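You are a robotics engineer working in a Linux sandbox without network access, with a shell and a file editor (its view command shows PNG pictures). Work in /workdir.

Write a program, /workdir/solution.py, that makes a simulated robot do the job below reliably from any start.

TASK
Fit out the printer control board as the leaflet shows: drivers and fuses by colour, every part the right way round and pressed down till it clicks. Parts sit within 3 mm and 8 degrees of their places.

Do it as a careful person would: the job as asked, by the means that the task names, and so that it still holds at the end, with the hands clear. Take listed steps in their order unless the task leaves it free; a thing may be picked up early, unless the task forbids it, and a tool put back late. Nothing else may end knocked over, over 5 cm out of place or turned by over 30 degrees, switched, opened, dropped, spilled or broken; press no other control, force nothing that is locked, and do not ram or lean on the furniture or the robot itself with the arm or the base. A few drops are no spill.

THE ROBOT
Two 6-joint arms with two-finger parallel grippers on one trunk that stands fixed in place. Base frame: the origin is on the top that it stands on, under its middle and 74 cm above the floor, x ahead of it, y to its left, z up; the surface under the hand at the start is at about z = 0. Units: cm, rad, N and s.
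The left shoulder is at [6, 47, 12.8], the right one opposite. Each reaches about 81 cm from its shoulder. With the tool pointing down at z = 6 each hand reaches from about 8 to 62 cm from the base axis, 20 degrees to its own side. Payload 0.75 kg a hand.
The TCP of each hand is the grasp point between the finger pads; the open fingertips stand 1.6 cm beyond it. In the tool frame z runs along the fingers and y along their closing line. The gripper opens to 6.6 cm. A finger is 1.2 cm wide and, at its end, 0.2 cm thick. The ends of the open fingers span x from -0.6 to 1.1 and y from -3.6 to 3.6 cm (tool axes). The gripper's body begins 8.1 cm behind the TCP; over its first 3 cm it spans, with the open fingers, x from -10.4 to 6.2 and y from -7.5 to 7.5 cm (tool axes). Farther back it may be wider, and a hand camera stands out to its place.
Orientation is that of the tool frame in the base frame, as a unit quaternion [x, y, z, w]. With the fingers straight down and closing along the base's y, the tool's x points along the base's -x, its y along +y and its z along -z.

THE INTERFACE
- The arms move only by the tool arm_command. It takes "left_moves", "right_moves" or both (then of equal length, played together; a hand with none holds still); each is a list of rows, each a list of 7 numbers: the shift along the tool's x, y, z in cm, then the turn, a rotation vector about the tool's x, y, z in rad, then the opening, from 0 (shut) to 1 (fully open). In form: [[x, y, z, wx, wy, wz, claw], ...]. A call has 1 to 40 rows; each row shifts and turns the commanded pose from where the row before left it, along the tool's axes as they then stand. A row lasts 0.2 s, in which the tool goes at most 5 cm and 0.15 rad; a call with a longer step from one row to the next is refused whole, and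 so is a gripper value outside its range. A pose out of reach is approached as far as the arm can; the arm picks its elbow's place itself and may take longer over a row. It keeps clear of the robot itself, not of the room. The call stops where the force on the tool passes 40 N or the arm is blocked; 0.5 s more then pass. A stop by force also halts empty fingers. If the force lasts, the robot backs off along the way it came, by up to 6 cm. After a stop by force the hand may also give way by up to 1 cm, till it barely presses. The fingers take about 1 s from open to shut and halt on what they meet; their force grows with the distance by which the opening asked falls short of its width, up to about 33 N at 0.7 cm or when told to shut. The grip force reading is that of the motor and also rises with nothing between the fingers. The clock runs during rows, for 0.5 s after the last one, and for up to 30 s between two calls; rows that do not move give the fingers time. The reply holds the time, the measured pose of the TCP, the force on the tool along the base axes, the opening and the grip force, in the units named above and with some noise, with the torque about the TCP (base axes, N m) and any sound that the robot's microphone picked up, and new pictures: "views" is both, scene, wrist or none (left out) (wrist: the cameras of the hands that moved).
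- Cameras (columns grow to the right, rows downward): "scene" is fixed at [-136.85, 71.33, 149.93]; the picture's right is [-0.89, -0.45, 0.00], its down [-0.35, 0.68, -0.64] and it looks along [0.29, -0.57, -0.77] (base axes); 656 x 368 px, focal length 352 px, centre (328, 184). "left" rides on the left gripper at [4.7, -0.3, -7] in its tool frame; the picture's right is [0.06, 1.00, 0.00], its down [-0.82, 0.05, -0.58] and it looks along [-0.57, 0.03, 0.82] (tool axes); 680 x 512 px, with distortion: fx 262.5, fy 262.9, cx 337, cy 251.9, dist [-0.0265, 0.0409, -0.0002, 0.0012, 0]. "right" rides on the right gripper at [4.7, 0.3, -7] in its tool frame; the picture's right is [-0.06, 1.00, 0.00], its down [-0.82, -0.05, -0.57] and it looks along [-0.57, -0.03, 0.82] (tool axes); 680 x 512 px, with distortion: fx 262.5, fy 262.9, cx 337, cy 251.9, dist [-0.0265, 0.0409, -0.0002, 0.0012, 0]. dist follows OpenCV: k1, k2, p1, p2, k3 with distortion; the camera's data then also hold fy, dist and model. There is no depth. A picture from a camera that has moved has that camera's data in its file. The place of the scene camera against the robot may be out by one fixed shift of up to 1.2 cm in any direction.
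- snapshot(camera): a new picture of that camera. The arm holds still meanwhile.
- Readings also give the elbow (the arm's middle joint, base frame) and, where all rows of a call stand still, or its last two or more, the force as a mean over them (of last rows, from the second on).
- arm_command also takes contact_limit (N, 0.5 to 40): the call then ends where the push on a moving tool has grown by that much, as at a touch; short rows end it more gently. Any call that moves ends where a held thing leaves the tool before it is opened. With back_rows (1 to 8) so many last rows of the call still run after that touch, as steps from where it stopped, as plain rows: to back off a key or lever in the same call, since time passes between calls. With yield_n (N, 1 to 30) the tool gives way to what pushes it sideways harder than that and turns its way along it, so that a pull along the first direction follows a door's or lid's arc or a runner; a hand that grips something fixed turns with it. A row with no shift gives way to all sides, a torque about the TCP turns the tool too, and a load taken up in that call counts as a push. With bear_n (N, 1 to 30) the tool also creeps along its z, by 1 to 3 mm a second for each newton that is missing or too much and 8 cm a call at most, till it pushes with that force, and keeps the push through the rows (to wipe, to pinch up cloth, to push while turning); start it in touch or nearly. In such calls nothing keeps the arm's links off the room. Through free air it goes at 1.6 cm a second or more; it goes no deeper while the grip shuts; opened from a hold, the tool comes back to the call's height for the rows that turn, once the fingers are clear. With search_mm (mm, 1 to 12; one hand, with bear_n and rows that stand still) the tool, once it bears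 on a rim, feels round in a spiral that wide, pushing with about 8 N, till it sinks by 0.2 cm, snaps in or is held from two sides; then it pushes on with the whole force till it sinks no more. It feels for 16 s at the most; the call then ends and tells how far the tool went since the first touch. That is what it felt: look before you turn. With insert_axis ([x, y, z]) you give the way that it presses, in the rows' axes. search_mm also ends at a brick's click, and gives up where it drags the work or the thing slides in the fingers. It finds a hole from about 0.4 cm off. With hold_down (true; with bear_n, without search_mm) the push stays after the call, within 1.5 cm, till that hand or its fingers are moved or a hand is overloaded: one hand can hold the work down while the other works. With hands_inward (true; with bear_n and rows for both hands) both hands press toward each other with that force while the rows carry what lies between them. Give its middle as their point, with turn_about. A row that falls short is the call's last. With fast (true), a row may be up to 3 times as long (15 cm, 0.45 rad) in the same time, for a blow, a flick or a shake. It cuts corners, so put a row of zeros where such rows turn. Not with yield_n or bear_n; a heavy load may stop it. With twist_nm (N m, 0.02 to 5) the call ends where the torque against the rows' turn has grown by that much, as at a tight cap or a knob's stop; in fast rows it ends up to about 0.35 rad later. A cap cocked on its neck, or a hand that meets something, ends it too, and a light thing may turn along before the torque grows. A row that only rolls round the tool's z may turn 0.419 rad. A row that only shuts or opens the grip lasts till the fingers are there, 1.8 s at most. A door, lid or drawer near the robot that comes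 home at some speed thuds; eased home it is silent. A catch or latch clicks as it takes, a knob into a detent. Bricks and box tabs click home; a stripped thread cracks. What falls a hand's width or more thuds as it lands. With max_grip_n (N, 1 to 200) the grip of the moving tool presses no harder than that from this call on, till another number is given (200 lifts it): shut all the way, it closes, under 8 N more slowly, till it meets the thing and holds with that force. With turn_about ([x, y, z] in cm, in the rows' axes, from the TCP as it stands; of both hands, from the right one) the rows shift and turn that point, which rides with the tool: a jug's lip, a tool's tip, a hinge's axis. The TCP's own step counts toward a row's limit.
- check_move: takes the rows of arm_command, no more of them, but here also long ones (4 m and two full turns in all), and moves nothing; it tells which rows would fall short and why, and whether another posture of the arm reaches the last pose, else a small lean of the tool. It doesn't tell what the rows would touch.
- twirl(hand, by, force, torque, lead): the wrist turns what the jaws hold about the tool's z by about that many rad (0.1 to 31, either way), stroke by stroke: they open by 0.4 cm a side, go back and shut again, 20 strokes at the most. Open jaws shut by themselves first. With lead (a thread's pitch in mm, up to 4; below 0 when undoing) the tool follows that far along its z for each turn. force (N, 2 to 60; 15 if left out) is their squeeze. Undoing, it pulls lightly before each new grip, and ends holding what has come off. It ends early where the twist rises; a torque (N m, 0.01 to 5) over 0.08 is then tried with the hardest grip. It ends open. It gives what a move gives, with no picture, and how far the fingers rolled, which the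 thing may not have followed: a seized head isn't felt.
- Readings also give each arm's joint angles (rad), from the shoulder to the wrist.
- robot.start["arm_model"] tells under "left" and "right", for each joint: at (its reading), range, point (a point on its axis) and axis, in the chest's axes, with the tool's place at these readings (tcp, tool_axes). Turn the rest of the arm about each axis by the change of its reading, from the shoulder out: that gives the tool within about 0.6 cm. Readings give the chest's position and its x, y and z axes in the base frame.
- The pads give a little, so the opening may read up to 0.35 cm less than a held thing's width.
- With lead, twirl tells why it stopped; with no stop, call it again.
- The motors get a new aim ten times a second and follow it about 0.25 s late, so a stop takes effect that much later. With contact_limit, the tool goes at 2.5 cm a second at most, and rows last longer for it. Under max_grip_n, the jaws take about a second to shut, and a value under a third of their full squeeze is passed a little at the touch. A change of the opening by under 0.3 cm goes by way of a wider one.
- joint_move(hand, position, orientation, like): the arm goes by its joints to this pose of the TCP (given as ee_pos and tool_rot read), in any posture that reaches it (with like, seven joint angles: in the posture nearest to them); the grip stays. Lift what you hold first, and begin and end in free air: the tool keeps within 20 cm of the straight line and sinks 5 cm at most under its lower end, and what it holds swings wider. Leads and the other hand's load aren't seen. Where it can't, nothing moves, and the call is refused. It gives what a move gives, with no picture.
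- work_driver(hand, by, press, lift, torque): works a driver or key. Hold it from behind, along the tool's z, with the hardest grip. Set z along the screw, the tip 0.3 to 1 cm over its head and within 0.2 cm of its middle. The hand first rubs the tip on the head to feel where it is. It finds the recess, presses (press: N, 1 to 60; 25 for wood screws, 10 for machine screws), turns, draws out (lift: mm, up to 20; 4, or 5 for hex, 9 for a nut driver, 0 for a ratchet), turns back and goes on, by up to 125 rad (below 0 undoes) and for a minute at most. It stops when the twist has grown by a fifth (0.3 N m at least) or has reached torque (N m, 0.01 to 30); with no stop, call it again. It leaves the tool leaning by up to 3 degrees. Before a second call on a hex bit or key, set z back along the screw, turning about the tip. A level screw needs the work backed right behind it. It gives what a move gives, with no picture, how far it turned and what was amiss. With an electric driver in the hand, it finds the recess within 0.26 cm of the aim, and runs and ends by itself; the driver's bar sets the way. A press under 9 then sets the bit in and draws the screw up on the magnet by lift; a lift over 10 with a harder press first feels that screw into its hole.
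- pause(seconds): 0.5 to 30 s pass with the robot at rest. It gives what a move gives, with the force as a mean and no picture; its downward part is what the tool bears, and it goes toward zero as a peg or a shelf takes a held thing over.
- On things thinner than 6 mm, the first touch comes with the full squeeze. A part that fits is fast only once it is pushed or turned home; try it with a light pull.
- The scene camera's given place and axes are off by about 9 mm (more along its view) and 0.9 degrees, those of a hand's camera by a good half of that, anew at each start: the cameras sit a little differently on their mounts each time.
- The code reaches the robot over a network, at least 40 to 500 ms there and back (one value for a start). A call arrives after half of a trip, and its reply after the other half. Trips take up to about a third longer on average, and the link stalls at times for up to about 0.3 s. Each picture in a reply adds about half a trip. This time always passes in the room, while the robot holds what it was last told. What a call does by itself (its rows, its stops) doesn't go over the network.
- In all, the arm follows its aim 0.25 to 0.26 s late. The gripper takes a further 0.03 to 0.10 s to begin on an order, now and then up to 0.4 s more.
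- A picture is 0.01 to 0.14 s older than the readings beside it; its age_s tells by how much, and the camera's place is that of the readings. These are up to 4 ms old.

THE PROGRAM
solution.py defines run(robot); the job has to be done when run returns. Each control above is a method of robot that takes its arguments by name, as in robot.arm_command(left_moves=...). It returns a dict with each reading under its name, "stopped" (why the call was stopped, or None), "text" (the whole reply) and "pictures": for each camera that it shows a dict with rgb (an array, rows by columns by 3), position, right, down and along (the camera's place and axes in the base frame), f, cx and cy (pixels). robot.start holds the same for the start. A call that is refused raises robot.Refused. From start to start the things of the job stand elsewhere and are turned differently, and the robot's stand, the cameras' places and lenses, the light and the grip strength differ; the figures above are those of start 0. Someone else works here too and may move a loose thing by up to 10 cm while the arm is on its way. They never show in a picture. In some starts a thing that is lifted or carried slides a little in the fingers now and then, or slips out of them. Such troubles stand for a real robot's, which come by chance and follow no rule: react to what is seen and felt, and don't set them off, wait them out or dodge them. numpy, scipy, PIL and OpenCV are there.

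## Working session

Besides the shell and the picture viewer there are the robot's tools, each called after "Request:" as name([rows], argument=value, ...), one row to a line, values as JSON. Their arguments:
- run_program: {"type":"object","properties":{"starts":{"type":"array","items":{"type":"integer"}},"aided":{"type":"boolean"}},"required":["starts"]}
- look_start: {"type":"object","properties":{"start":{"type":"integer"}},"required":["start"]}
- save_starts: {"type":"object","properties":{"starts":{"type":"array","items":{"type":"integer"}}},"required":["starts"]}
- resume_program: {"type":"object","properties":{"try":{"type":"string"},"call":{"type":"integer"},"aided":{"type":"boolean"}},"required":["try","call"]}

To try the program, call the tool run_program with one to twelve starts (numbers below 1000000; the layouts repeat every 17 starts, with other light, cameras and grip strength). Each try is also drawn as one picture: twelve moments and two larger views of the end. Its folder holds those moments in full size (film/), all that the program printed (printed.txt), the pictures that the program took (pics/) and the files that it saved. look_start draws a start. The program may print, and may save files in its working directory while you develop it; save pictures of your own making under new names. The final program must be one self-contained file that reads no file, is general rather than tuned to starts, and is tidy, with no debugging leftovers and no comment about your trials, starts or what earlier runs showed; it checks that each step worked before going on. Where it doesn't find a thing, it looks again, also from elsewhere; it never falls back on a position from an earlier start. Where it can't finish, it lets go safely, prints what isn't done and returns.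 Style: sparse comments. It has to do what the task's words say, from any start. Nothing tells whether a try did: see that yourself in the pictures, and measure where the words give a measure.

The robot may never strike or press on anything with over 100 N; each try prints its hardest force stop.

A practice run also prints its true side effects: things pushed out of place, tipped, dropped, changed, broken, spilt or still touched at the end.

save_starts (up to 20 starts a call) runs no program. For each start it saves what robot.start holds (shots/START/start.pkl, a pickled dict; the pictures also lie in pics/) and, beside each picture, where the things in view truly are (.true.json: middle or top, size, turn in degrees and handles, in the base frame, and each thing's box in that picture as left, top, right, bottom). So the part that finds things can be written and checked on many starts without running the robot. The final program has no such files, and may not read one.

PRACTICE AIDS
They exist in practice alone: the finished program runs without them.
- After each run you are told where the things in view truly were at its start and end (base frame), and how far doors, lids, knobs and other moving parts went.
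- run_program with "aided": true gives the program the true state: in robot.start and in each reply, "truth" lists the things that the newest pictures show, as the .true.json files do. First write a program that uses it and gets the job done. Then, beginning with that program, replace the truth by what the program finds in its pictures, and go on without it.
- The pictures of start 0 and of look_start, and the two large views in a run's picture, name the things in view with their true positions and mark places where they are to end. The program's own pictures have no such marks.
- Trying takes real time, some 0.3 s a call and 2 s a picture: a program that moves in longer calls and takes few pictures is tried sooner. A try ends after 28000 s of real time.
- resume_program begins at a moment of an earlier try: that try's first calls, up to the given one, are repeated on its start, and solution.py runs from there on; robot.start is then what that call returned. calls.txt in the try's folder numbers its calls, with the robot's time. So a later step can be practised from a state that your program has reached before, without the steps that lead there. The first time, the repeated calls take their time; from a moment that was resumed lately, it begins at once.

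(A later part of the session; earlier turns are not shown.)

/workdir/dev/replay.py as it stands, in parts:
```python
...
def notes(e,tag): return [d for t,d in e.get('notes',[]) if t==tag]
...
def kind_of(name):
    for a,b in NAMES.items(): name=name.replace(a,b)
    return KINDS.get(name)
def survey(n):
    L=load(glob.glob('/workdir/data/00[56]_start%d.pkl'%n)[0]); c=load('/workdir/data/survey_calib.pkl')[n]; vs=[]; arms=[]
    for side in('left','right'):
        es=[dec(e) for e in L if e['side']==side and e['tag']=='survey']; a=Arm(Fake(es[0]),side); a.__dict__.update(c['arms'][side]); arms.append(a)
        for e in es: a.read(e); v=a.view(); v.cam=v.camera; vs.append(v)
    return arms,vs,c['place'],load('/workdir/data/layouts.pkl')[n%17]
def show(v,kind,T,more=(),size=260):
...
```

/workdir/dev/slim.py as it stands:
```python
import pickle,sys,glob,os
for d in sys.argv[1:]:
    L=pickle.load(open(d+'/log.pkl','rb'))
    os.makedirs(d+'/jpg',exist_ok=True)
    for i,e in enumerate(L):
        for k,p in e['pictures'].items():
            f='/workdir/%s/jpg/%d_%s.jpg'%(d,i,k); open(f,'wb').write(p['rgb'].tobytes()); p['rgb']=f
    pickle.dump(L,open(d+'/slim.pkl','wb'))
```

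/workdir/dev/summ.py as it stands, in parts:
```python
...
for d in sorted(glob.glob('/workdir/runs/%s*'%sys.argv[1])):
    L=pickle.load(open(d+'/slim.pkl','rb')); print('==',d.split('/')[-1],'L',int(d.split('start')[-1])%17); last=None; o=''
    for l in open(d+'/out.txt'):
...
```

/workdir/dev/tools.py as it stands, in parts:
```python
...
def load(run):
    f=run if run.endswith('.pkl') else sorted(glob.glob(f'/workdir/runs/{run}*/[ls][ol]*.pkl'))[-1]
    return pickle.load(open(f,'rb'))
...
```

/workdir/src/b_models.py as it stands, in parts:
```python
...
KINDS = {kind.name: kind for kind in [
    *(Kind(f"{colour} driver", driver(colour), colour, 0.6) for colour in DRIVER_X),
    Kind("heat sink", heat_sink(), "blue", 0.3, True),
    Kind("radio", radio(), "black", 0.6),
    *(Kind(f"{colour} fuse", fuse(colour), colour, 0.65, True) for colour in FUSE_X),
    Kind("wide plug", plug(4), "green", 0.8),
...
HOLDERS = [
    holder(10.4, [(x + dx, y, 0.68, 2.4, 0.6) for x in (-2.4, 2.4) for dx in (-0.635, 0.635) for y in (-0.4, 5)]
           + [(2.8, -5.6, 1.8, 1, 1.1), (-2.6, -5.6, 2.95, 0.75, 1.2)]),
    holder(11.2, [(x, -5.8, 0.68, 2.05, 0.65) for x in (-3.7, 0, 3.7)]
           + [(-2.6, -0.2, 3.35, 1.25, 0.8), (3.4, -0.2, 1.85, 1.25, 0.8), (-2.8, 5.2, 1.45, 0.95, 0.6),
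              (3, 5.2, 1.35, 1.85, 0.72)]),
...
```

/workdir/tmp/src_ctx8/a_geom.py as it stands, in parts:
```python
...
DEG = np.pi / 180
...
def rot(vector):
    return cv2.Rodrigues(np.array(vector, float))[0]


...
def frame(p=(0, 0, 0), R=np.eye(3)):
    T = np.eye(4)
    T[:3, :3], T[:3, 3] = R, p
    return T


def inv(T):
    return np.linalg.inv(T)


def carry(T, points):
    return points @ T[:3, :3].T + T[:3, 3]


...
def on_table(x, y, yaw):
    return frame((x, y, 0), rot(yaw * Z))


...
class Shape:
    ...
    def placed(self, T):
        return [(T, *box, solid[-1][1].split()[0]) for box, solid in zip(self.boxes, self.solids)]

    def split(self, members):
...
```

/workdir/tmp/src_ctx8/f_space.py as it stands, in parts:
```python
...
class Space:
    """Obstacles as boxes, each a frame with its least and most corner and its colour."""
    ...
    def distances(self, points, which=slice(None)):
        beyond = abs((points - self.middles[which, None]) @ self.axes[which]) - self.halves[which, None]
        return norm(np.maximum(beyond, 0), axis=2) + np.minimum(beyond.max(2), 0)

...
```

Request:
run_program(starts=[22,24,25,30,31,32,17], aided=true)

```text
start 22: the program ran to its end; ended at 1013 s after 321 calls; force stops 1, the hardest at 40 N; side effects: none; picture: runs/024_start22/film.png
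truly, at the start (base frame, cm): purple motor driver middle [26.0, 18.3, 1.2], turned -49.0 degrees; red motor driver middle [46.4, 1.1, 0.6], turned 74.0 degrees; yellow motor driver middle [43.7, 16.7, 0.6], turned -1.0 degrees; pink motor driver middle [30.3, 9.8, 0.6], turned 19.0 degrees; blue fuse middle [26.7, -9.6, 1.7], turned 115.0 degrees; wide terminal plug middle [45.9, -22.6, 1.2], turned -45.0 degrees; narrow terminal plug middle [26.7, -38.3, 1.2], turned -48.0 degrees; relay middle [22.7, -6.1, 2.1], turned 167.0 degrees; radio module middle [28.7, 0.6, 1.5], turned -30.0 degrees; heat sink middle [45.6, -7.4, 0.8], turned -71.0 degrees; heat sink middle [42.0, 2.2, 0.8], turned -11.0 degrees; heat sink middle [38.6, -6.4, 0.8], turned -19.0 degrees; driver holder middle [25.1, 17.8, 0.9], turned -86.0 degrees; fuse holder middle [31.7, -23.3, 0.7], turned -90.0 degrees; retaining cap middle [38.2, 30.5, 0.8], turned -90.0 degrees; drive yoke middle [24.7, 29.8, 1.2], turned -90.0 degrees
truly, at the end (base frame, cm): purple motor driver middle [26.0, 18.3, 1.2], turned -49.0 degrees; red motor driver middle [46.4, 1.1, 0.6], turned 74.0 degrees; yellow motor driver middle [43.7, 16.7, 0.6], turned -1.0 degrees; pink motor driver middle [30.3, 9.8, 0.6], turned 19.0 degrees; brown fuse middle [18.5, -4.7, 0.3], turned 44.0 degrees; red fuse middle [12.3, -18.1, 0.3], turned -125.0 degrees; blue fuse middle [24.9, -9.1, 2.4], turned 90.0 degrees; wide terminal plug middle [45.9, -22.6, 1.2], turned -45.0 degrees; narrow terminal plug middle [26.7, -38.3, 1.2], turned -48.0 degrees; relay middle [25.1, -11.9, 2.9], turned -90.0 degrees; radio module middle [32.3, -10.7, 2.2], turned -90.0 degrees; memory stick middle [19.7, 14.6, 2.9], turned -86.0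 degrees; heat sink middle [45.6, -7.4, 0.8], turned -71.0 degrees; heat sink middle [42.0, 2.2, 0.8], turned -11.0 degrees; heat sink middle [38.6, -6.4, 0.8], turned -19.0 degrees; large gear middle [24.2, 38.0, 0.8], turned -90.0 degrees
23 board [28.6 -3.2 -88.8] 6
43 STOP stopped in row 10 (left hand): the force on the tool passed its limit at 40 N (the reading [0.4 -2.4 2.7]
44 TROUBLE radio it is stuck
68 STOP stopped in row 3 (left hand): the arm was blocked; the commanded pose is now the measured  [-4.4 10.2 0.2]
69 TROUBLE radio it is stuck
92 STOP stopped in row 3 (left hand): the arm was blocked; the commanded pose is now the measured  [-6.1 13.1 -0.8]
93 TROUBLE radio it is stuck
calls 322 pics 70 real 1206 cpu 182

start 24: the program ran to its end; ended at 285 s after 91 calls; force stops 0; side effects: none; picture: runs/024_start24/film.png
truly, at the start (base frame, cm): red motor driver middle [24.2, 13.8, 0.9], turned -127.0 degrees; yellow motor driver middle [36.9, 24.8, 0.6], turned 24.0 degrees; wide terminal plug middle [5.8, -11.3, 1.2], turned 140.0 degrees; narrow terminal plug middle [38.6, -33.6, 1.2], turned 129.0 degrees; relay middle [30.1, -35.0, 1.5], turned 165.0 degrees; heat sink middle [38.8, 2.6, 0.8], turned -33.0 degrees; heat sink middle [41.1, -15.3, 0.8], turned 77.0 degrees; heat sink middle [40.6, -3.0, 0.8], turned -168.0 degrees; heat sink middle [41.1, -25.5, 0.8], turned 58.0 degrees; retaining cap middle [33.2, 30.5, 0.8], turned -90.0 degrees; leaflet middle [55.5, -8.7, 13.3], turned -93.0 degrees; idler gear middle [26.4, 32.5, 0.8], turned -90.0 degrees; fuse holder middle [26.7, -23.3, 0.7], turned -90.0 degrees; spur gear middle [33.7, 37.5, 0.6], turned -90.0 degrees; driver holder middle [17.1, 18.9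, 0.9], turned -110.0 degrees; small gear middle [25.7, 39.5, 0.8], turned -90.0 degrees
truly, at the end (base frame, cm): yellow motor driver middle [36.9, 24.8, 0.6], turned 24.0 degrees; brown fuse middle [15.6, -15.3, 0.3], turned 19.0 degrees; red fuse middle [14.3, -27.4, 0.3], turned 67.0 degrees; blue fuse middle [19.9, -9.1, 2.4], turned -90.0 degrees; wide terminal plug middle [5.8, -11.3, 1.2], turned 140.0 degrees; narrow terminal plug middle [38.6, -33.6, 1.2], turned 129.0 degrees; relay middle [30.1, -35.0, 1.5], turned 165.0 degrees; radio module middle [14.1, -1.6, 0.8], turned 87.0 degrees; memory stick middle [10.9, 18.3, 2.9], turned -110.0 degrees; heat sink middle [38.8, 2.6, 0.8], turned -33.0 degrees; heat sink middle [41.1, -15.3, 0.8], turned 77.0 degrees; heat sink middle [40.6, -3.0, 0.8], turned -168.0 degrees; heat sink middle [41.1, -25.5, 0.8], turned 58.0 degrees; idler gear middle [26.4, 32.5, 0.8], turned -90.0 degrees; spur gear middle [33.7, 37.5, 0.6], turned -90.0 degrees; large gear middle [19.2, 38.0, 0.8], turned -90.0 degrees
23 board [23.6 -3.8 -89.7] 7
calls 92 pics 42 real 546 cpu 99

start 25: the program ran to its end; ended at 800 s after 173 calls; force stops 0; side effects: none; picture: runs/024_start25/film.png
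truly, at the start (base frame, cm): purple motor driver middle [38.2, 25.2, 0.6], turned 172.0 degrees; red motor driver middle [42.2, 7.1, 0.6], turned 105.0 degrees; yellow motor driver middle [39.6, 13.4, 0.6], turned -68.0 degrees; pink motor driver middle [27.0, 8.7, 0.6], turned 109.0 degrees; brown fuse middle [27.2, -2.7, 1.7], turned -88.0 degrees; wide terminal plug middle [22.7, -17.3, 1.2], turned -178.0 degrees; narrow terminal plug middle [34.0, -6.3, 1.2], turned -47.0 degrees; relay middle [36.5, 3.3, 1.5], turned -52.0 degrees; radio module middle [36.9, -14.6, 0.8], turned -78.0 degrees; heat sink middle [32.6, -2.6, 0.8], turned 158.0 degrees; heat sink middle [39.7, -23.6, 0.8], turned -33.0 degrees; retaining cap middle [33.2, 30.5, 0.8], turned -90.0 degrees; spur gear middle [33.7, 37.5, 0.6], turned -90.0 degrees; idler gear middle [26.4, 32.5, 0.8], turned -90.0 degrees; fuse holder middle [26.7, -23.3, 0.7], turned -90.0 degrees; driver holder middle [26.7, 16.0, 0.9], turned -90.0 degrees
truly, at the end (base frame, cm): purple motor driver middle [38.2, 25.2, 0.6], turned 172.0 degrees; red motor driver middle [35.7, 7.7, 0.6], turned 108.0 degrees; yellow motor driver middle [39.6, 13.4, 0.6], turned -68.0 degrees; pink motor driver middle [27.0, 8.7, 0.6], turned 109.0 degrees; brown fuse middle [27.2, -2.7, 1.7], turned -88.0 degrees; red fuse middle [6.9, -8.0, 0.3], turned 14.0 degrees; blue fuse middle [10.4, -13.3, 0.3], turned 137.0 degrees; wide terminal plug middle [22.7, -17.3, 1.2], turned -178.0 degrees; narrow terminal plug middle [34.0, -6.3, 1.2], turned -47.0 degrees; relay middle [36.5, 3.3, 1.5], turned -52.0 degrees; radio module middle [36.9, -14.6, 0.8], turned -78.0 degrees; memory stick middle [21.1, 13.2, 2.9], turned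 -90.0 degrees; heat sink middle [11.7, -5.1, 0.8], turned 29.0 degrees; heat sink middle [15.9, 10.8, 0.8], turned 29.0 degrees; heat sink middle [32.6, -2.6, 0.8], turned 158.0 degrees; heat sink middle [39.7, -23.6, 0.8], turned -33.0 degrees
23 board [24.5 -3.8 -89.9] 6
71 TROUBLE brown fuse not found
124 TROUBLE brown fuse not found
171 TROUBLE brown fuse not found
Not fitted: the brown fuse (not found)
calls 174 pics 151 real 1200 cpu 351

start 30: the program ran to its end; ended at 160 s after 47 calls; force stops 0; side effects: none; picture: runs/024_start30/film.png
truly, at the start (base frame, cm): purple motor driver middle [32.5, 21.1, 0.6], turned 66.0 degrees; red motor driver middle [27.3, 17.4, 0.6], turned -137.0 degrees; yellow motor driver middle [45.5, 21.8, 0.6], turned 100.0 degrees; pink motor driver middle [32.2, 12.8, 0.6], turned -88.0 degrees; red fuse middle [24.6, -32.6, 0.3], turned 46.0 degrees; wide terminal plug middle [37.7, -16.1, 1.2], turned 13.0 degrees; relay middle [34.0, -35.8, 1.5], turned -109.0 degrees; radio module middle [21.4, -22.3, 1.4], turned -67.0 degrees; heat sink middle [34.0, -8.2, 0.8], turned -58.0 degrees; heat sink middle [40.4, 4.2, 0.8], turned 58.0 degrees; heat sink middle [43.4, -1.6, 0.8], turned 117.0 degrees; fuse holder middle [26.7, -23.3, 0.7], turned -90.0 degrees; retaining cap middle [33.2, 30.5, 0.8], turned -90.0 degrees; idler gear middle [26.4, 32.5, 0.8], turned -90.0 degrees; driver holder middle [14.2, 18.5, 0.9], turned -68.0 degrees; leaflet middle [56.6, -4.7, 13.3], turned -89.0 degrees
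truly, at the end (base frame, cm): purple motor driver middle [32.5, 21.1, 0.6], turned 66.0 degrees; yellow motor driver middle [45.5, 21.8, 0.6], turned 100.0 degrees; pink motor driver middle [32.2, 12.8, 0.6], turned -88.0 degrees; brown fuse middle [8.0, -22.3, 0.3], turned -142.0 degrees; red fuse middle [24.6, -32.6, 0.3], turned 46.0 degrees; blue fuse middle [6.5, -6.1, 0.3], turned 113.0 degrees; wide terminal plug middle [37.7, -16.1, 1.2], turned 13.0 degrees; narrow terminal plug middle [15.1, -5.2, 1.2], turned 80.0 degrees; relay middle [34.0, -35.8, 1.5], turned -109.0 degrees; radio module middle [27.3, -10.7, 2.2], turned -90.0 degrees; memory card middle [8.0, 18.7, 2.2], turned -68.0 degrees; memory stick middle [10.1, 13.7, 2.9], turned -68.0 degrees; heat sink middle [34.0, -8.2, 0.8], turned -58.0 degrees; heat sink middle [40.4, 4.2, 0.8], turned 58.0 degrees; heat sink middle [43.4, -1.6, 0.8], turned 117.0 degrees; heat sink middle [12.8, -0.5, 0.8], turned 117.0 degrees
23 board [24.2 -3.1 -89.1] 6
calls 48 pics 29 real 423 cpu 88

start 31: the program ran to its end; ended at 721 s after 292 calls; force stops 0; side effects: pb holder0 is still touched; picture: runs/024_start31/film.png
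truly, at the start (base frame, cm): red motor driver middle [39.9, 9.7, 0.6], turned -22.0 degrees; yellow motor driver middle [23.4, 23.9, 1.2], turned 75.0 degrees; pink motor driver middle [21.1, 10.3, 0.6], turned -76.0 degrees; wide terminal plug middle [39.2, -3.6, 1.2], turned -141.0 degrees; narrow terminal plug middle [38.2, -24.1, 1.2], turned -1.0 degrees; radio module middle [35.4, -30.9, 0.8], turned 27.0 degrees; heat sink middle [31.0, -36.8, 0.8], turned -25.0 degrees; heat sink middle [34.7, 4.9, 0.8], turned 88.0 degrees; heat sink middle [40.4, -17.1, 0.8], turned -180.0 degrees; fuse holder middle [25.4, -21.6, 0.7], turned -89.0 degrees; leaflet middle [56.1, -2.6, 13.3], turned -94.0 degrees; driver holder middle [18.4, 18.1, 0.9], turned -60.0 degrees; retaining cap middle [33.2, 30.5, 0.8], turned -90.0 degrees; idler gear middle [26.4, 32.5, 0.8], turned -90.0 degrees; spur gear middle [33.7, 37.5, 0.6], turned -90.0 degrees; small gear middle [25.7, 39.5, 0.8], turned -90.0 degrees
truly, at the end (base frame, cm): red motor driver middle [39.7, 9.6, 0.6], turned -22.0 degrees; yellow motor driver middle [15.4, -8.3, 1.6], turned 19.0 degrees; pink motor driver middle [27.1, -5.9, 2.0], turned -90.0 degrees; brown fuse middle [22.7, -23.3, 0.9], turned -172.0 degrees; red fuse middle [16.2, -36.2, 0.3], turned 113.0 degrees; blue fuse middle [6.0, -16.8, 0.3], turned -155.0 degrees; wide terminal plug middle [39.2, -3.6, 1.2], turned -141.0 degrees; narrow terminal plug middle [38.2, -24.1, 1.2], turned -1.0 degrees; relay middle [13.4, -29.2, 1.5], turned -127.0 degrees; radio module middle [35.4, -30.9, 0.8], turned 27.0 degrees; memory card middle [15.9, -12.0, 0.4], turned 0.0 degrees; memory stick middle [7.8, -16.8, 0.7], turned -18.0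 degrees; heat sink middle [31.0, -36.8, 0.8], turned -25.0 degrees; heat sink middle [34.8, 5.2, 0.8], turned 89.0 degrees; heat sink middle [12.4, -16.3, 0.8], turned 6.0 degrees; heat sink middle [40.4, -17.1, 0.8], turned -180.0 degrees
23 board [23.4 -3.5 -89.3] 7
32 STOP stopped in row 6 (left hand): the held thing left the tool; the commanded pose is now the  [-1.2 0.8 3.7]
33 TROUBLE yellow driver stopped in row 6 (left hand): the held thing left the tool; 
46 STOP stopped in row 6 (left hand): the held thing left the tool; the commanded pose is now the  [-2.3 2.0 3.9]
47 TROUBLE yellow driver stopped in row 6 (left hand): the held thing left the tool; 
85 TROUBLE yellow driver it did not go in
127 TROUBLE yellow driver it did not go in
148 STOP stopped in row 7 (right hand): the held thing left the tool; the commanded pose is now the [2.3 4.5 0.5]
149 TROUBLE yellow driver stopped in row 7 (right hand): the held thing left the tool;
185 TROUBLE yellow driver it did not go in
229 TROUBLE yellow driver it did not go in
250 TROUBLE yellow driver it has moved
Not fitted: the yellow driver (it has moved)
calls 293 pics 82 real 1149 cpu 157

start 32: the program ran to its end; ended at 362 s after 124 calls; force stops 0; side effects: none; picture: runs/024_start32/film.png
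truly, at the start (base frame, cm): purple motor driver middle [32.3, 15.5, 1.2], turned 165.0 degrees; red motor driver middle [41.9, -2.6, 0.6], turned 46.0 degrees; yellow motor driver middle [40.4, 6.6, 0.6], turned -66.0 degrees; pink motor driver middle [20.5, 10.2, 0.6], turned -9.0 degrees; brown fuse middle [28.7, -13.4, 1.7], turned -47.0 degrees; red fuse middle [27.2, -26.3, 0.9], turned -84.0 degrees; blue fuse middle [24.0, -10.8, 1.7], turned -102.0 degrees; wide terminal plug middle [36.9, -40.6, 1.2], turned 114.0 degrees; narrow terminal plug middle [45.3, -19.3, 1.2], turned -76.0 degrees; relay middle [15.4, -34.3, 1.5], turned 108.0 degrees; radio module middle [40.6, -15.2, 0.8], turned 126.0 degrees; memory card middle [26.1, 18.6, 2.2], turned -90.0 degrees; memory stick middle [26.1, 13.2, 2.9], turned -90.0 degrees; heat sink middle [16.7, 2.7, 0.8], turned -88.0 degrees; heat sink middle [38.8, 26.0, 0.8], turned 8.0 degrees; heat sink middle [51.4, 16.0, 0.8], turned 98.0 degrees
truly, at the end (base frame, cm): purple motor driver middle [32.3, 15.5, 1.2], turned 165.0 degrees; red motor driver middle [41.9, -2.6, 0.6], turned 46.0 degrees; yellow motor driver middle [40.4, 6.6, 0.6], turned -66.0 degrees; brown fuse middle [24.9, -4.1, 2.4], turned 90.0 degrees; red fuse middle [27.2, -26.3, 0.9], turned -84.0 degrees; blue fuse middle [24.9, -9.1, 2.4], turned 90.0 degrees; wide terminal plug middle [36.9, -40.6, 1.2], turned 114.0 degrees; narrow terminal plug middle [45.3, -19.3, 1.2], turned -76.0 degrees; relay middle [15.4, -34.3, 1.5], turned 108.0 degrees; radio module middle [40.6, -15.2, 0.8], turned 126.0 degrees; heat sink middle [38.8, 26.0, 0.8], turned 8.0 degrees; heat sink middle [51.4, 16.0, 0.8], turned 98.0 degrees;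 heat sink middle [15.7, -7.6, 0.8], turned 64.0 degrees; large gear middle [24.2, 38.0, 0.8], turned -90.0 degrees; small gear middle [30.7, 39.5, 0.8], turned -90.0 degrees; idler gear middle [31.4, 32.5, 0.8], turned -90.0 degrees
23 board [28.4 -3.4 -90.4] 5
calls 125 pics 47 real 631 cpu 122

start 17: the program ran to its end; ended at 417 s after 139 calls; force stops 0; side effects: none; picture: runs/024_start17/film.png
truly, at the start (base frame, cm): purple motor driver middle [31.4, 22.4, 0.6], turned 54.0 degrees; red motor driver middle [42.1, -1.6, 0.6], turned -96.0 degrees; pink motor driver middle [30.6, 6.0, 0.6], turned -95.0 degrees; blue fuse middle [27.0, -15.3, 1.7], turned -154.0 degrees; narrow terminal plug middle [40.2, -37.9, 1.2], turned -37.0 degrees; radio module middle [32.3, -34.1, 0.8], turned -179.0 degrees; memory card middle [26.6, 16.8, 2.2], turned -96.0 degrees; memory stick middle [26.0, 11.4, 2.9], turned -96.0 degrees; heat sink middle [42.0, 3.2, 0.8], turned 69.0 degrees; heat sink middle [32.6, -29.9, 0.8], turned 82.0 degrees; heat sink middle [43.7, -32.3, 0.8], turned 65.0 degrees; driver holder middle [31.9, 13.6, 0.9], turned -96.0 degrees; leaflet middle [56.8, 0.8, 13.3], turned -90.0 degrees; retaining cap middle [38.2, 25.5, 0.8], turned -90.0 degrees; drive yoke middle [24.7, 24.8, 1.2], turned -90.0 degrees; idler gear middle [31.4, 27.5, 0.8], turned -90.0 degrees
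truly, at the end (base frame, cm): purple motor driver middle [31.4, 22.4, 0.6], turned 54.0 degrees; red motor driver middle [42.1, -1.6, 0.6], turned -96.0 degrees; yellow motor driver middle [42.4, 23.0, 0.6], turned 6.0 degrees; pink motor driver middle [32.1, -10.9, 2.0], turned -89.0 degrees; red fuse middle [12.3, -20.6, 0.9], turned -24.0 degrees; blue fuse middle [40.4, -5.8, 0.3], turned -168.0 degrees; wide terminal plug middle [18.4, -6.6, 1.2], turned -120.0 degrees; narrow terminal plug middle [40.2, -37.9, 1.2], turned -37.0 degrees; relay middle [13.2, -11.4, 1.5], turned -131.0 degrees; radio module middle [32.3, -34.1, 0.8], turned -179.0 degrees; memory stick middle [26.0, 11.4, 2.9], turned -96.0 degrees; heat sink middle [42.0, 3.2, 0.8], turned 69.0 degrees; heat sink middle [8.5, 5.9, 0.8], turned -97.0 degrees; heat sink middle [32.6, -29.9, 0.8], turned 82.0 degrees; large gear middle [24.2, 33.0, 0.8], turned -90.0 degrees; small gear middle [30.7, 34.5, 0.8], turned -90.0 degrees
23 board [29.1 -8.5 -89.7] 7
calls 140 pics 46 real 697 cpu 144
```

```bash
cd /workdir; for d in runs/024*; do ./py dev/slim.py $d; done >/dev/null; ./py dev/summ.py 024; grep -E "exam|rival" runs/024_start25/out.txt | head -24 | cut -c1-170; cat dev/v_exam.py
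```

```text
== 024_start17 L 0
  25 blue fuse    E2.7 slide3.8 g1
  62 pinkD        E2.9 stage7.3 g0 E2.6 plan6.5 g1 * d0/-0 p11 OK
 100 brown fuse   E2.9 stage3.6 g1 E2.9 plan6.6 g2 d2/-4 p11 * p17 OK
final blue fuse z0.3 T90; red fuse z0.9 T90;
== 024_start22 L 5
  25 radio        E2.9 slide4.0 g0 STOP TROUBLE(it is stuck) E2.9 slide4.0 g1 STOP TROUBLE(it is stuck) E2.9 slide5.6 g1 STOP TROUBLE(it is stuck) E2.9 slide5.5 g2
 152 blue fuse    E2.3 E2.5 slide4.2 g3
 192 relay        E2.7 slide2.0 g1
 220 radio        E2.7 plan3.4 g1 d0/-2 p11 * p17 OK
 243 blue fuse    E2.9 stage3.7 g1 E2.9 plan6.5 g2 d2/-5 p11 * p17 E2.4 OK
 286 relay        E2.9 E2.9 stage2.4 g0 E2.9 plan4.9 g1 * d0/-2 p11 OK
final red fuse z0.3 T90; brown fuse z0.3 T90;
== 024_start24 L 7
  25 blue fuse    E2.1 E2.2 E2.1 E2.1 E2.6 slide5.2 g2 E2.9 plan7.0 g2 d1/-3 p11 * p17 E2.4 OK
final red driver z0.9 T34; brown fuse z0.3 T90; red fuse z0.3 T90;
== 024_start25 L 8
  25 brown fuse   E1.5 E1.3 E1.6 E1.6 E-1.7 E1.1 E0.9 E0.0 E1.6 E0.2 TROUBLE(fuse not found) E1.5 E1.1 E1.7 E1.0 E1.8 E1.5 E1.6 E1.6 E1.1 E0.1 E0.9 E0.6 E0.6 TROUBLE(fuse not found) E0.2 E0.8 E1.1 E1.7 E1.0 E0.1 E0.4 E1.6 TROUBLE(fuse not found)
final red fuse z0.3 T90; blue fuse z0.3 T90;
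== 024_start30 L 13
  25 radio        E2.2 plan3.6 g3 d2/-2 p11 * p17 OK
final red fuse z0.3 T90; brown fuse z0.3 T90; blue fuse z0.3 T90;
== 024_start31 L 14
  26 yellowD      E2.9 plan2.9 g0 STOP TROUBLE(left the tool;) E2.9 E2.9 plan3.0 g1 STOP TROUBLE(left the tool;) E2.9 plan3.7 g1 d3/-15 d2/-14 d3/-13 TROUBLE(not go in) E2.9 plan3.6 g0 d3/-14 d2/-13 d3/-13 TROUBLE(not go in) E2.9 plan3.0 g2 STOP TROUBLE(left the tool;) E2.6 plan2.9 g1 d3/-13 d3/-12 d3/-14 TROUBLE(not go in) E2.9 plan2.9 g1 d3/-10 d2/-12 d2/-12 TROUBLE(not go in) E0.2 E2.9 plan3.2 TROUBLE(it has moved)
 254 pinkD        E2.9 stage6.7 g1 E2.4 plan7.4 g1 d0/-1 * p11 OK
final yellow driver z1.6 T18; purple driver z3.9 T20; brown fuse z0.9 T90; red fuse z0.3 T90; card z0.4 T90; stick z0.7 T90; blue fuse z0.3 T90;
== 024_start32 L 15
  25 brown fuse   E2.5 E2.4 E2.3 slide3.0 g1
  48 blue fuse    E2.0 E2.0 E1.9 slide4.1 g1
  77 brown fuse   E2.9 plan6.7 g1 d1/-3 p11 * p17 OK
  97 blue fuse    E2.9 plan6.9 g2 d1/-4 p11 * p17 E2.5 OK
final red fuse z0.9 T90;
25 exam brown fuse fit 0.43 a 0.77 d [0.1 1.1 -5.5] 172 lead 0.63 B 1.52 at [27.9 -2.8 1.7] t0 err [7.4 -1.5 0.4] T0 y179
25 rival -0.27 [np.str_('orange'), np.str_('orange')]
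26 exam brown fuse fit 0.55 a 0.75 d [0.0 -0.0 0.3] 1 lead 0.09 B 1.35 at [27.9 -2.9 1.8] t0 err [7.4 -1.5 0.7] T0 y180
26 rival -1.76 [np.str_('orange'), np.str_('orange'), np.str_('orange')]
27 exam brown fuse fit 0.76 a 0.69 d [0.0 -0.8 5.5] 171 lead 0.47 B 1.69 at [27.9 -2.9 2.3] t171 err [7.4 -2.3 6.3] T0 y-0
27 rival -1.64 [np.str_('orange'), np.str_('orange'), np.str_('orange'), np.str_('orange')]
29 exam brown fuse fit 0.16 a 0.96 d [2.2 -3.6 15.5] 17 lead 0.99 B 1.61 at [37.3 2.8 3.2] t90 err [100.7 54.9 15.0] T0 y109
29 rival 32.52 [np.str_('orange'), np.str_('orange')]
32 exam brown fuse fit -1.85 a 0.00 d [13.8 13.8 22.2] 117 lead 0.26 B -1.72 at [44.4 8.1 3.1] t150 err [171.6 108.5 14.0] T0 y93
39 exam brown fuse fit 0.57 a 0.04 d [-0.1 0.0 1.1] 2 lead 1.11 B 1.11 at [7.6 -8.1 0.2] t90 err [-196.0 -54.5 -14.5] T0 y-148
41 exam brown fuse fit 0.32 a 0.49 d [-2.6 5.0 -9.2] 95 lead 0.19 B 0.91 at [37.4 -15.1 -0.1] t130 err [102.0 -124.2 -18.2] T0 y14
43 exam brown fuse fit 0.00 a 0.00 d [9.8 0.2 -3.2] 57 lead 0.00 B 0.00 at [21.1 -12.2 1.2] t125 err [-60.9 -95.5 -5.2] T0 y18
46 exam brown fuse fit 0.23 a 0.94 d [-5.4 -5.9 21.1] 115 lead 1.32 B 1.66 at [35.1 34.7 3.0] t37
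46 rival 3.81 [np.str_('orange'), np.str_('orange')]
49 exam brown fuse fit -0.19 a 0.30 d [12.2 -4.7 -5.0] 133 lead 0.18 B 0.20 at [21.5 -7.2 1.0] t124
74 exam brown fuse fit 0.38 a 0.75 d [-0.0 1.2 -5.7] 173 lead 0.83 B 1.54 at [28.0 -2.8 1.7] t0 err [7.6 -1.4 0.2] T0 y179
74 rival 0.02 [np.str_('orange'), np.str_('orange')]
75 exam brown fuse fit 0.47 a 0.68 d [-0.1 0.1 7.4] 178 lead 0.03 B 1.16 at [28.0 -2.8 2.5] t179 err [7.6 -1.2 7.7] T0 y179
75 rival -1.90 [np.str_('orange'), np.str_('orange'), np.str_('orange')]
76 exam brown fuse fit 0.78 a 0.70 d [-0.0 -1.0 -1.6] 8 lead 0.60 B 1.78 at [28.0 -2.9 2.3] t171 err [7.5 -2.2 6.1] T0 y180
76 rival -0.19 [np.str_('orange'), np.str_('mat'), np.str_('mat'), np.str_('mat')]
79 exam brown fuse fit 0.49 a 0.27 d [1.9 0.8 -0.9] 18 lead 0.61 B 1.07 at [36.6 7.6 0.8] t89 err [94.4 102.7 -9.2] T0 y22
81 exam brown fuse fit 0.62 a 0.97 d [-2.0 2.0 17.8] 159 lead 0.46 B 1.81 at [36.8 3.4 3.5] t82 err [95.9 60.6 18.3] T0 y-147
81 rival 8.54 [np.str_('orange'), np.str_('orange')]
from replay import *
R=Run('runs/%s/log.pkl'%sys.argv[1]); cols=[]
for i in map(int,sys.argv[2].split(',')):
    d=[d for t in('exam','pre','held','check') for d in notes(R.L[i],t)][-1]
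    for j in d['views']: cols.append(np.vstack(show(R.view(j),KINDS[d['kind']],d['found'],size=200)))
n=8; cols+=[0*cols[0]]*(-len(cols)%n if len(cols)>n else 0)
cv2.imwrite('tmp/v.png',np.vstack([np.hstack(cols[k:k+n]) for k in range(0,len(cols),n)])[...,::-1])
```

```bash
cd /workdir; head -40 runs/024_start31/out.txt | cut -c1-190; sed -n 3,75p runs/024_start22/out.txt | cut -c1-150
```

```text
23 board [23.4 -3.5 -89.3] 7
23 stock purple driver [16.2 19.8 1.2]; red driver [39.5 9.9 0.3]; yellow driver [22.8 23.8 1.3]; pink driver [20.7 10.3 0.5]; heat sink [34.3 5.1 0.7]; heat sink [11.5 -15.9 0.7]; heat sink
26 holder 0 [2.5 -1.5 -0.1]
26 exam yellow driver fit 2.19 a 0.98 d [2.9 -0.9 1.3] 2 lead 5.17 B 2.98 at [23.1 23.7 1.4] t1 err [-3.4 -1.5 1.9] T1 y1
26 plan yellow driver left 2.98 tip [0.0 0.0 7.1] dir [0.0 0.0 -1.0] w 1.54 2.64
29 pre yellow driver fit 1.79 a 0.95 d [-1.5 0.5 0.0] 0 err [-4.9 -1.1 2.0] T1 y1
31 grip yellow driver miss 0.06 width -0.10 off [-0.2 -0.2 0.2]
32 STOP stopped in row 6 (left hand): the held thing left the tool; the commanded pose is now the  [-1.2 0.8 3.7]
33 TROUBLE yellow driver stopped in row 6 (left hand): the held thing left the tool; 
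38 holder 0 [-5.9 -1.7 -1.1]
38 exam yellow driver fit 1.96 a 0.97 d [1.5 -13.9 -6.8] 4 lead 4.92 B 2.97 at [23.0 22.4 1.3] t2 err [-3.6 -1.0 1.2] T2 y1
38 exam yellow driver fit 1.96 a 0.97 d [-0.0 0.0 -0.0] 0 lead 5.06 B 2.97 at [23.0 22.4 1.3] t2 err [-3.6 -1.0 1.1] T2 y1
38 plan yellow driver left 3.02 tip [0.0 0.0 7.1] dir [0.0 0.0 -1.0] w 1.54 2.64
42 pre yellow driver fit 1.70 a 0.96 d [0.7 -0.6 0.9] 1 err [-3.0 -1.6 2.1] T2 y1
45 grip yellow driver miss 0.05 width -0.09 off [0.3 0.5 -0.5]
46 STOP stopped in row 6 (left hand): the held thing left the tool; the commanded pose is now the  [-2.3 2.0 3.9]
47 TROUBLE yellow driver stopped in row 6 (left hand): the held thing left the tool; 
52 holder 0 [-7.5 -1.5 -3.4]
52 exam yellow driver fit 1.94 a 0.97 d [-3.0 -8.1 -6.9] 1 lead 5.07 B 2.97 at [22.8 21.5 1.3] t3 err [-4.2 -1.5 1.1] T3 y2
52 plan yellow driver left 3.76 tip [0.0 0.0 7.1] dir [0.0 0.0 -1.0] w 2.03 3.13
55 pre yellow driver fit 1.63 a 0.95 d [-0.2 -0.1 0.2] 1 err [-4.4 -1.7 1.3] T3 y1
58 grip yellow driver miss 0.06 width -0.08 off [0.4 -0.5 -0.7]
59 held yellow driver fit 1.61 a 0.94 d [-0.1 -0.0 -0.4] 0 err [-4.3 -1.7 0.8] T3 y1 gain -0.00 by [-0.1 0.7 -0.1]
62 held yellow driver fit 1.21 a 0.86 d [-0.2 0.4 0.8] 0 err [-2.2 1.5 -0.2] T3 y1 gain -0.04 by [-0.2 -2.7 -8.4]
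62 hover yellow driver board [0.5 1.0 -1.4]
63 poise yellow driver miss [0.4 0.4 -9.7 -0.1]
64 poise yellow driver miss [-0.7 0.5 -9.5 -0.1]
65 poise yellow driver miss [-1.5 2.4 -9.0 -0.2]
66 poise yellow driver miss [-1.4 2.4 -8.8 0.4]
66 down yellow driver miss [-1.4 2.4 -14.8 0.4]
70 held yellow driver fit 1.10 a 0.84 d [0.0 -0.3 -0.4] 0 err [-2.0 1.2 -0.2] T2 y1 gain -0.71 by [0.9 -10.8 -21.1]
70 hover yellow driver board [0.3 1.1 -1.4]
71 poise yellow driver miss [-1.5 0.4 -8.5 -0.3]
72 poise yellow driver miss [-1.6 0.2 -8.4 -0.2]
73 poise yellow driver miss [-1.9 0.7 -8.3 -0.1]
74 poise yellow driver miss [-1.9 0.8 -8.1 -0.2]
75 down yellow driver miss [-1.8 1.7 -13.7 -0.2]
79 held yellow driver fit 1.07 a 0.87 d [0.0 -0.2 -0.2] 0 err [-2.2 0.9 -1.6] T3 y1 gain -0.02 by [0.6 -0.5 2.8]
79 hover yellow driver board [0.2 1.4 -1.2]
80 poise yellow driver miss [-0.6 -1.2 -7.8 -0.1]
25 exam radio fit 1.32 a 0.94 d [0.6 0.5 2.4] 2 lead 1.69 B 2.94 at [28.6 0.9 1.5] t1 err [-0.5 2.9 0.1] T1 y2
25 rival 0.26 [np.str_('black'), np.str_('black')]
25 slide radio left 4.07 tip [-3.7 0.0 10.7] dir [-0.0 -0.0 -1.0] w 1.69 2.79 steps 64
29 pre radio fit 1.23 a 0.96 d [-0.1 -0.1 -1.7] 1 err [-0.5 2.9 -1.6] T1 y2
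34 grip radio miss 0.07 width -0.12 off [0.3 -0.2 0.1]
35 drag 0 5 0.24 [0.0 0.2 0.0 -0.0] 1.56
36 drag 1 5 0.05 [0.1 0.2 0.1 -0.0] 1.56
37 drag 1 7 0.04 [0.2 0.2 0.1 -0.0] 1.56
38 drag 1 9 0.05 [0.2 0.2 0.1 -0.0] 1.56
39 drag 1 11 0.03 [0.2 0.3 0.1 -0.0] 1.56
40 drag 1 13 0.01 [0.2 0.3 0.1 -0.0] 1.56
41 drag 1 15 0.01 [0.2 0.3 0.1 -0.0] 1.56
42 drag 1 17 0.01 [0.2 0.3 0.1 -0.0] 1.56
43 STOP stopped in row 10 (left hand): the force on the tool passed its limit at 40 N (the reading [0.4 -2.4 2.7]
44 drag 1 19 0.07 [0.3 0.3 0.1 -0.0] 1.56
44 TROUBLE radio it is stuck
49 exam radio fit 1.19 a 0.98 d [-0.2 -0.6 1.2] 1 lead 2.06 B 2.98 at [28.8 1.3 1.5] t1 err [-0.1 2.5 0.3] T1 y2
49 rival -0.77 [np.str_('black'), np.str_('black')]
49 slide radio left 4.04 tip [-3.7 0.0 10.7] dir [-0.0 -0.0 -1.0] w 1.69 2.79 steps 64
53 pre radio fit 1.18 a 0.96 d [0.2 0.9 -1.6] 0 err [-0.1 3.3 -1.2] T1 y1
58 grip radio miss 0.08 width -0.10 off [1.0 0.7 0.3]
59 drag 0 5 0.04 [-0.0 0.0 0.0 -0.0] 1.59
60 drag 0 7 0.01 [-0.0 0.0 0.0 -0.0] 1.59
61 drag 0 9 0.01 [-0.0 0.0 0.0 0.0] 1.59
62 drag 0 11 0.01 [-0.0 0.0 0.0 -0.0] 1.59
63 drag 0 13 0.01 [-0.0 0.0 0.0 0.0] 1.59
64 drag 0 15 0.00 [-0.0 0.0 0.0 0.0] 1.59
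65 drag 0 17 0.01 [-0.0 0.0 -0.0 0.0] 1.59
66 drag 0 19 0.01 [-0.1 0.0 0.0 0.0] 1.60
67 drag 0 21 0.02 [-0.1 0.0 0.0 0.0] 1.60
68 STOP stopped in row 3 (left hand): the arm was blocked; the commanded pose is now the measured  [-4.4 10.2 0.2]
69 drag 0 23 0.09 [-0.0 0.1 0.1 0.0] 1.58
69 TROUBLE radio it is stuck
74 exam radio fit 1.50 a 0.98 d [-0.3 0.2 0.2] 1 lead 3.53 B 2.98 at [28.8 1.5 1.5] t1 err [0.1 3.7 -0.2] T1 y2
74 rival 0.00 [np.str_('black'), np.str_('black')]
74 slide radio left 5.63 tip [-3.7 0.0 10.7] dir [-0.0 -0.0 -1.0] w 1.69 2.79 steps 65
77 pre radio fit 1.10 a 0.96 d [0.1 -1.2 -1.1] 0 err [0.1 2.6 -1.3] T1 y2
82 grip radio miss 0.11 width -0.10 off [0.0 -0.7 0.2]
83 drag 0 5 0.10 [-0.1 -0.0 0.0 -0.0] 1.59
84 drag 1 7 0.02 [0.0 -0.1 0.0 -0.0] 1.59
85 drag 1 9 0.03 [0.0 -0.1 0.0 -0.0] 1.59
86 drag 1 11 0.02 [0.0 -0.1 0.0 -0.0] 1.59
87 drag 1 13 0.06 [-0.0 -0.0 0.0 -0.0] 1.59
88 drag 1 15 0.08 [0.0 0.1 0.0 -0.0] 1.59
89 drag 1 17 0.09 [-0.0 0.0 0.0 -0.0] 1.59
90 drag 1 19 0.04 [-0.1 0.0 0.1 -0.0] 1.59
91 drag 2 21 0.15 [0.0 0.2 0.1 -0.0] 1.59
92 STOP stopped in row 3 (left hand): the arm was blocked; the commanded pose is now the measured  [-6.1 13.1 -0.8]
93 drag 2 23 0.11 [0.1 0.3 0.1 -0.0] 1.59
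93 TROUBLE radio it is stuck
98 exam radio fit 1.18 a 0.98 d [1.4 2.5 0.2] 2 lead 1.95 B 2.98 at [28.8 1.9 1.5] t1 err [-1.0 2.8 0.3] T1 y1
98 rival -1.09 [np.str_('black'), np.str_('black')]
98 slide radio left 5.53 tip [-3.7 0.0 10.7] dir [-0.0 -0.0 -1.0] w 1.69 2.79 steps 64
102 pre radio fit 1.10 a 0.96 d [-0.1 1.1 -1.2] 1 err [-1.3 3.8 -0.9] T1 y1
107 grip radio miss 0.11 width -0.08 off [1.4 -0.5 0.2]
108 drag 0 5 0.10 [-0.1 -0.0 -0.0 -0.0] 1.60
109 drag 1 7 0.04 [0.0 0.0 -0.0 -0.0] 1.60
110 drag 1 9 0.13 [-0.1 0.1 -0.0 -0.0] 1.60
111 drag 2 11 0.26 [-0.2 0.0 -0.0 -0.0] 1.60
112 drag 4 11 0.27 [-0.3 0.0 -0.0 -0.0] 1.60
113 drag 6 11 0.29 [-0.3 0.2 0.0 -0.0] 1.60
114 drag 9 11 0.40 [-0.2 0.4 0.0 -0.0] 1.60
115 drag 12 9 0.51 [-0.2 0.4 0.0 -0.0] 1.60
116 drag 14 7 0.35 [-0.1 0.4 0.0 -0.3] 1.60
117 drag 17 7 0.36 [-0.0 0.3 0.0 -0.3] 1.60
118 drag 19 7 0.24 [-0.1 0.3 0.0 -0.0] 1.60
119 drag 22 7 0.47 [0.0 0.4 0.1 -0.0] 1.60
120 drag 25 5 0.21 [0.0 0.3 0.0 -0.0] 1.60
121 drag 27 5 0.20 [-0.0 0.2 0.1 -0.0] 1.60
122 drag 29 5 0.21 [-0.1 0.2 0.1 -0.0] 1.60
123 drag 30 5 0.18 [-0.0 0.2 0.0 -0.0] 1.60
124 drag 32 5 0.18 [-0.0 0.1 0.1 -0.0] 1.60
125 drag 33 5 0.21 [0.0 0.2 0.1 -0.0] 1.60
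```

View /workdir/runs/024_start31/film.png

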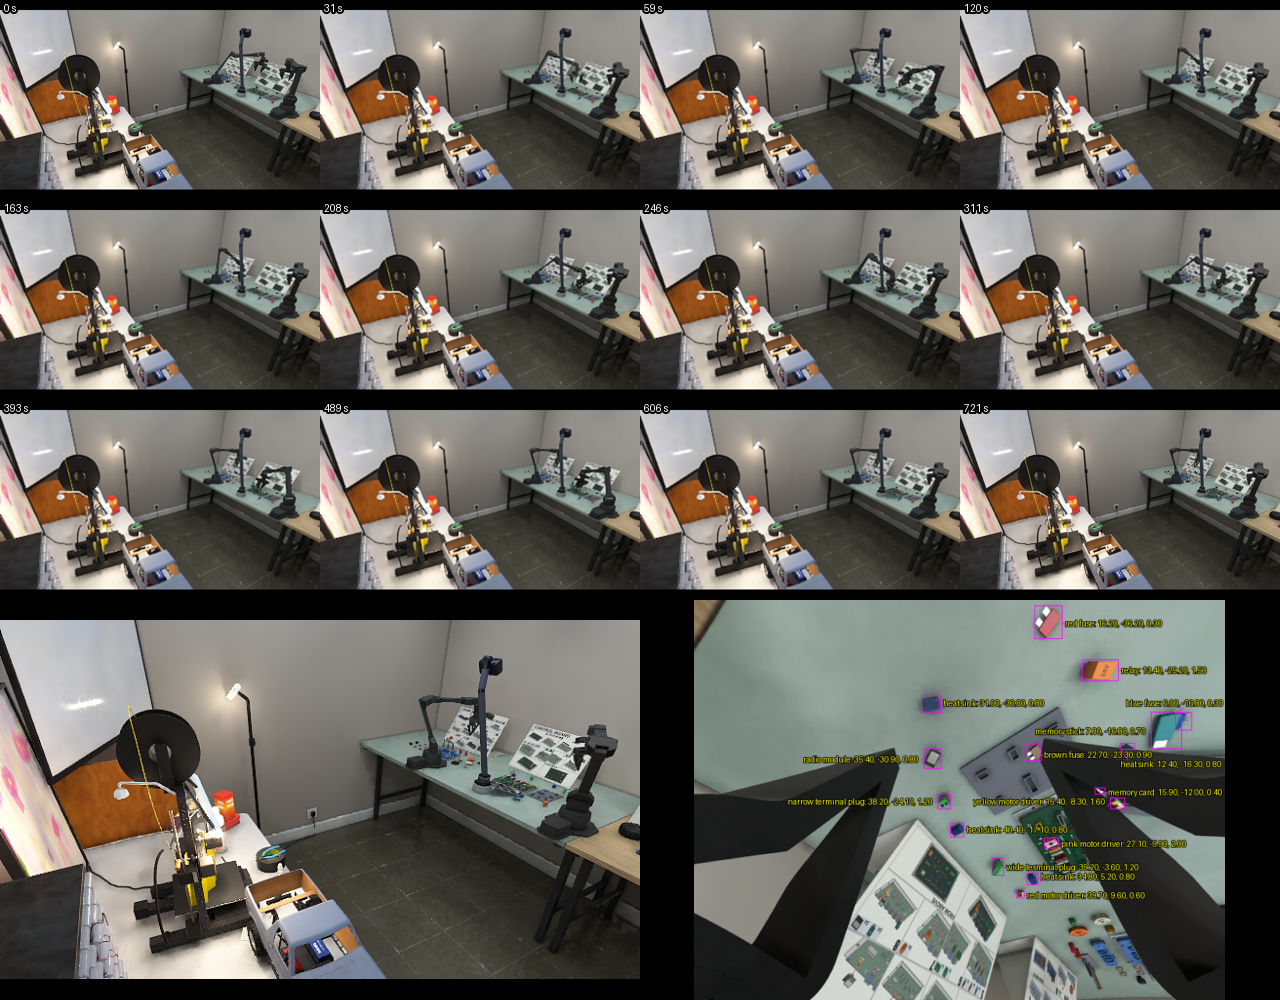

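```bash
cd /workdir; ./py dev/v_exam.py 024_start31 26,29,59,62
```

```text
(no output)
```

View /workdir/tmp/v.png

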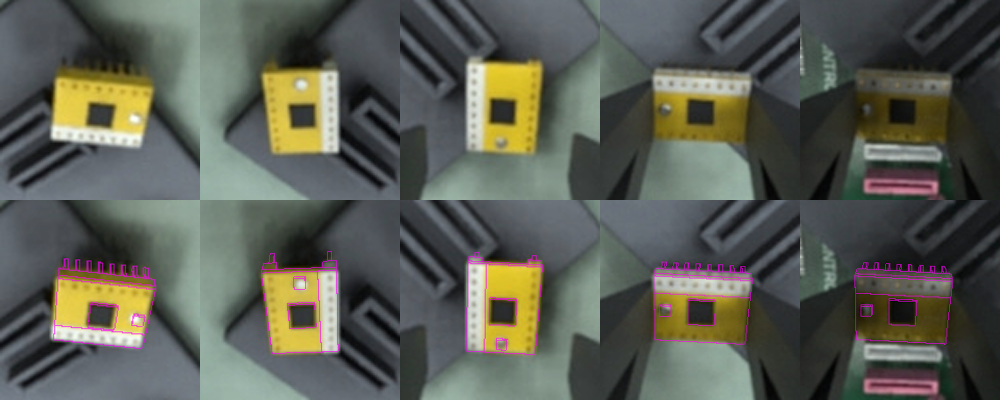

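```bash
cd /workdir; cat > tmp/w11.py <<'E'
from replay import *
from i_bench import *
for r in sorted(glob.glob('runs/02*')):
    L=pickle.load(open(r+'/slim.pkl','rb')); seen={}
    for i,e in enumerate(L):
        for d in notes(e,'exam'):
            k=KINDS[d['kind']]
            sl=[(T,np.subtract(lo,(0,0,2)),hi,c) for T,lo,hi,c in d['boxes'] if c=='grey']
            if not sl or d['fit']<0.7 or k.name in('card','stick'): continue
            m=Space(sl).distances(carry(d['found'],k.shape.vertices)).min()
            if m<0.25: seen.setdefault(k.name,[]).append('%.2f/%.0f'%(m,np.arccos(d['found'][2,2].clip(-1,1))/DEG))
    if seen: print(r[5:],int(r.split('start')[1])%17,{k:' '.join(v[:5]) for k,v in seen.items()})
E
./py tmp/w11.py; cat src/a_geom.py | sed -n 1,179p | grep -n "def \|^class\|^[A-Z]" 
```

```text
21:X, Y, Z = np.eye(3)
22:DEG = np.pi / 180
23:CORNERS = np.array(list(itertools.product((0, 1), repeat=3)), float)
28:def rot(vector):
32:def rotvec(R):
36:def frame(p=(0, 0, 0), R=np.eye(3)):
42:def inv(T):
46:def carry(T, points):
50:def nudge(T, step):
55:def gap(A, B):
60:def raised(T, height):
64:def doubt_about(pivot, T, axes, shifts, turns):
71:def heading(T):
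75:def on_table(x, y, yaw):
81:def ring(x, y, w, d, z):
85:def band(lower, upper, paint):
89:def block(x, y, w, d, z0, z1, paint):
94:def rounded(x, y, w, d, z0, z1, paint, edge):
107:def top_mark(x, y, w, d, z, paint):
111:def front_mark(x, z, w, h, y, paint):
115:def socket(x, y, w, d, z0, z1, paint, wall=0.17):
122:class Shape:
125:    def __init__(self, solids):
147:    def moved(self, T):
150:    def placed(self, T):
153:    def split(self, members):
162:    def back_to_front(self, eye, node):
169:    def draw(self, view, T, window, fine):Traceback (most recent call last):
  File "/workdir/tmp/w11.py", line 4, in <module>
    L=pickle.load(open(r+'/slim.pkl','rb')); seen={}
                  ~~~~^^^^^^^^^^^^^^^^^^^^
FileNotFoundError: [Errno 2] No such file or directory: 'runs/020_start5/slim.pkl'
```

```bash
cd /workdir; sed -i "s#runs/02\*#runs/02[1-9]*#" tmp/w11.py; ./py tmp/w11.py; ./py - <<'E'
from replay import *
lay=load('/workdir/data/layouts.pkl')
for n in range(17):
    L=lay[n]; L=L if isinstance(L,list) else list(L.values())
    H=[t for t in L if 'holder' in t['name']]
    o=[]
    for t in L:
        k=kind_of(t['name'])
        if not k or k.name in('card','stick'): continue
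        for h in H:
            num=int('fuse' in h['name']); T=on_table(*h['centre'][:2],h['yaw']*DEG)
            if (abs(carry(inv(T),np.array(t['centre']))[:2])<(6,8.4)).all():
                P=frame(np.array(t['centre']),rot(t['yaw']*DEG*Z))@frame(-k.shape.middle)
                sl=[(A,np.subtract(lo,(0,0,2)),hi,c) for A,lo,hi,c in HOLDERS[num].placed(T)[1:]]
                o.append('%s z%.1f T%d %.2f'%(k.name,t['centre'][2],t['tilt'],Space(sl).distances(carry(P,k.shape.vertices)).min()))
    print(n,o)
E
```

```text
021_start21 4 {'pink driver': '-0.31/0 -0.29/0'}
022_start21 4 {'pink driver': '-0.34/0'}
022_start27 10 {'blue fuse': '0.21/109'}
023_start19 2 {'brown fuse': '0.21/91'}
023_start33 16 {'narrow plug': '0.07/1 0.07/1'}
024_start31 14 {'yellow driver': '-0.05/1 -0.19/2 -0.20/2 0.22/3'}Traceback (most recent call last):
  File "<stdin>", line 15, in <module>
NameError: name 'Space' is not defined. Did you mean: 'Shape'?
```

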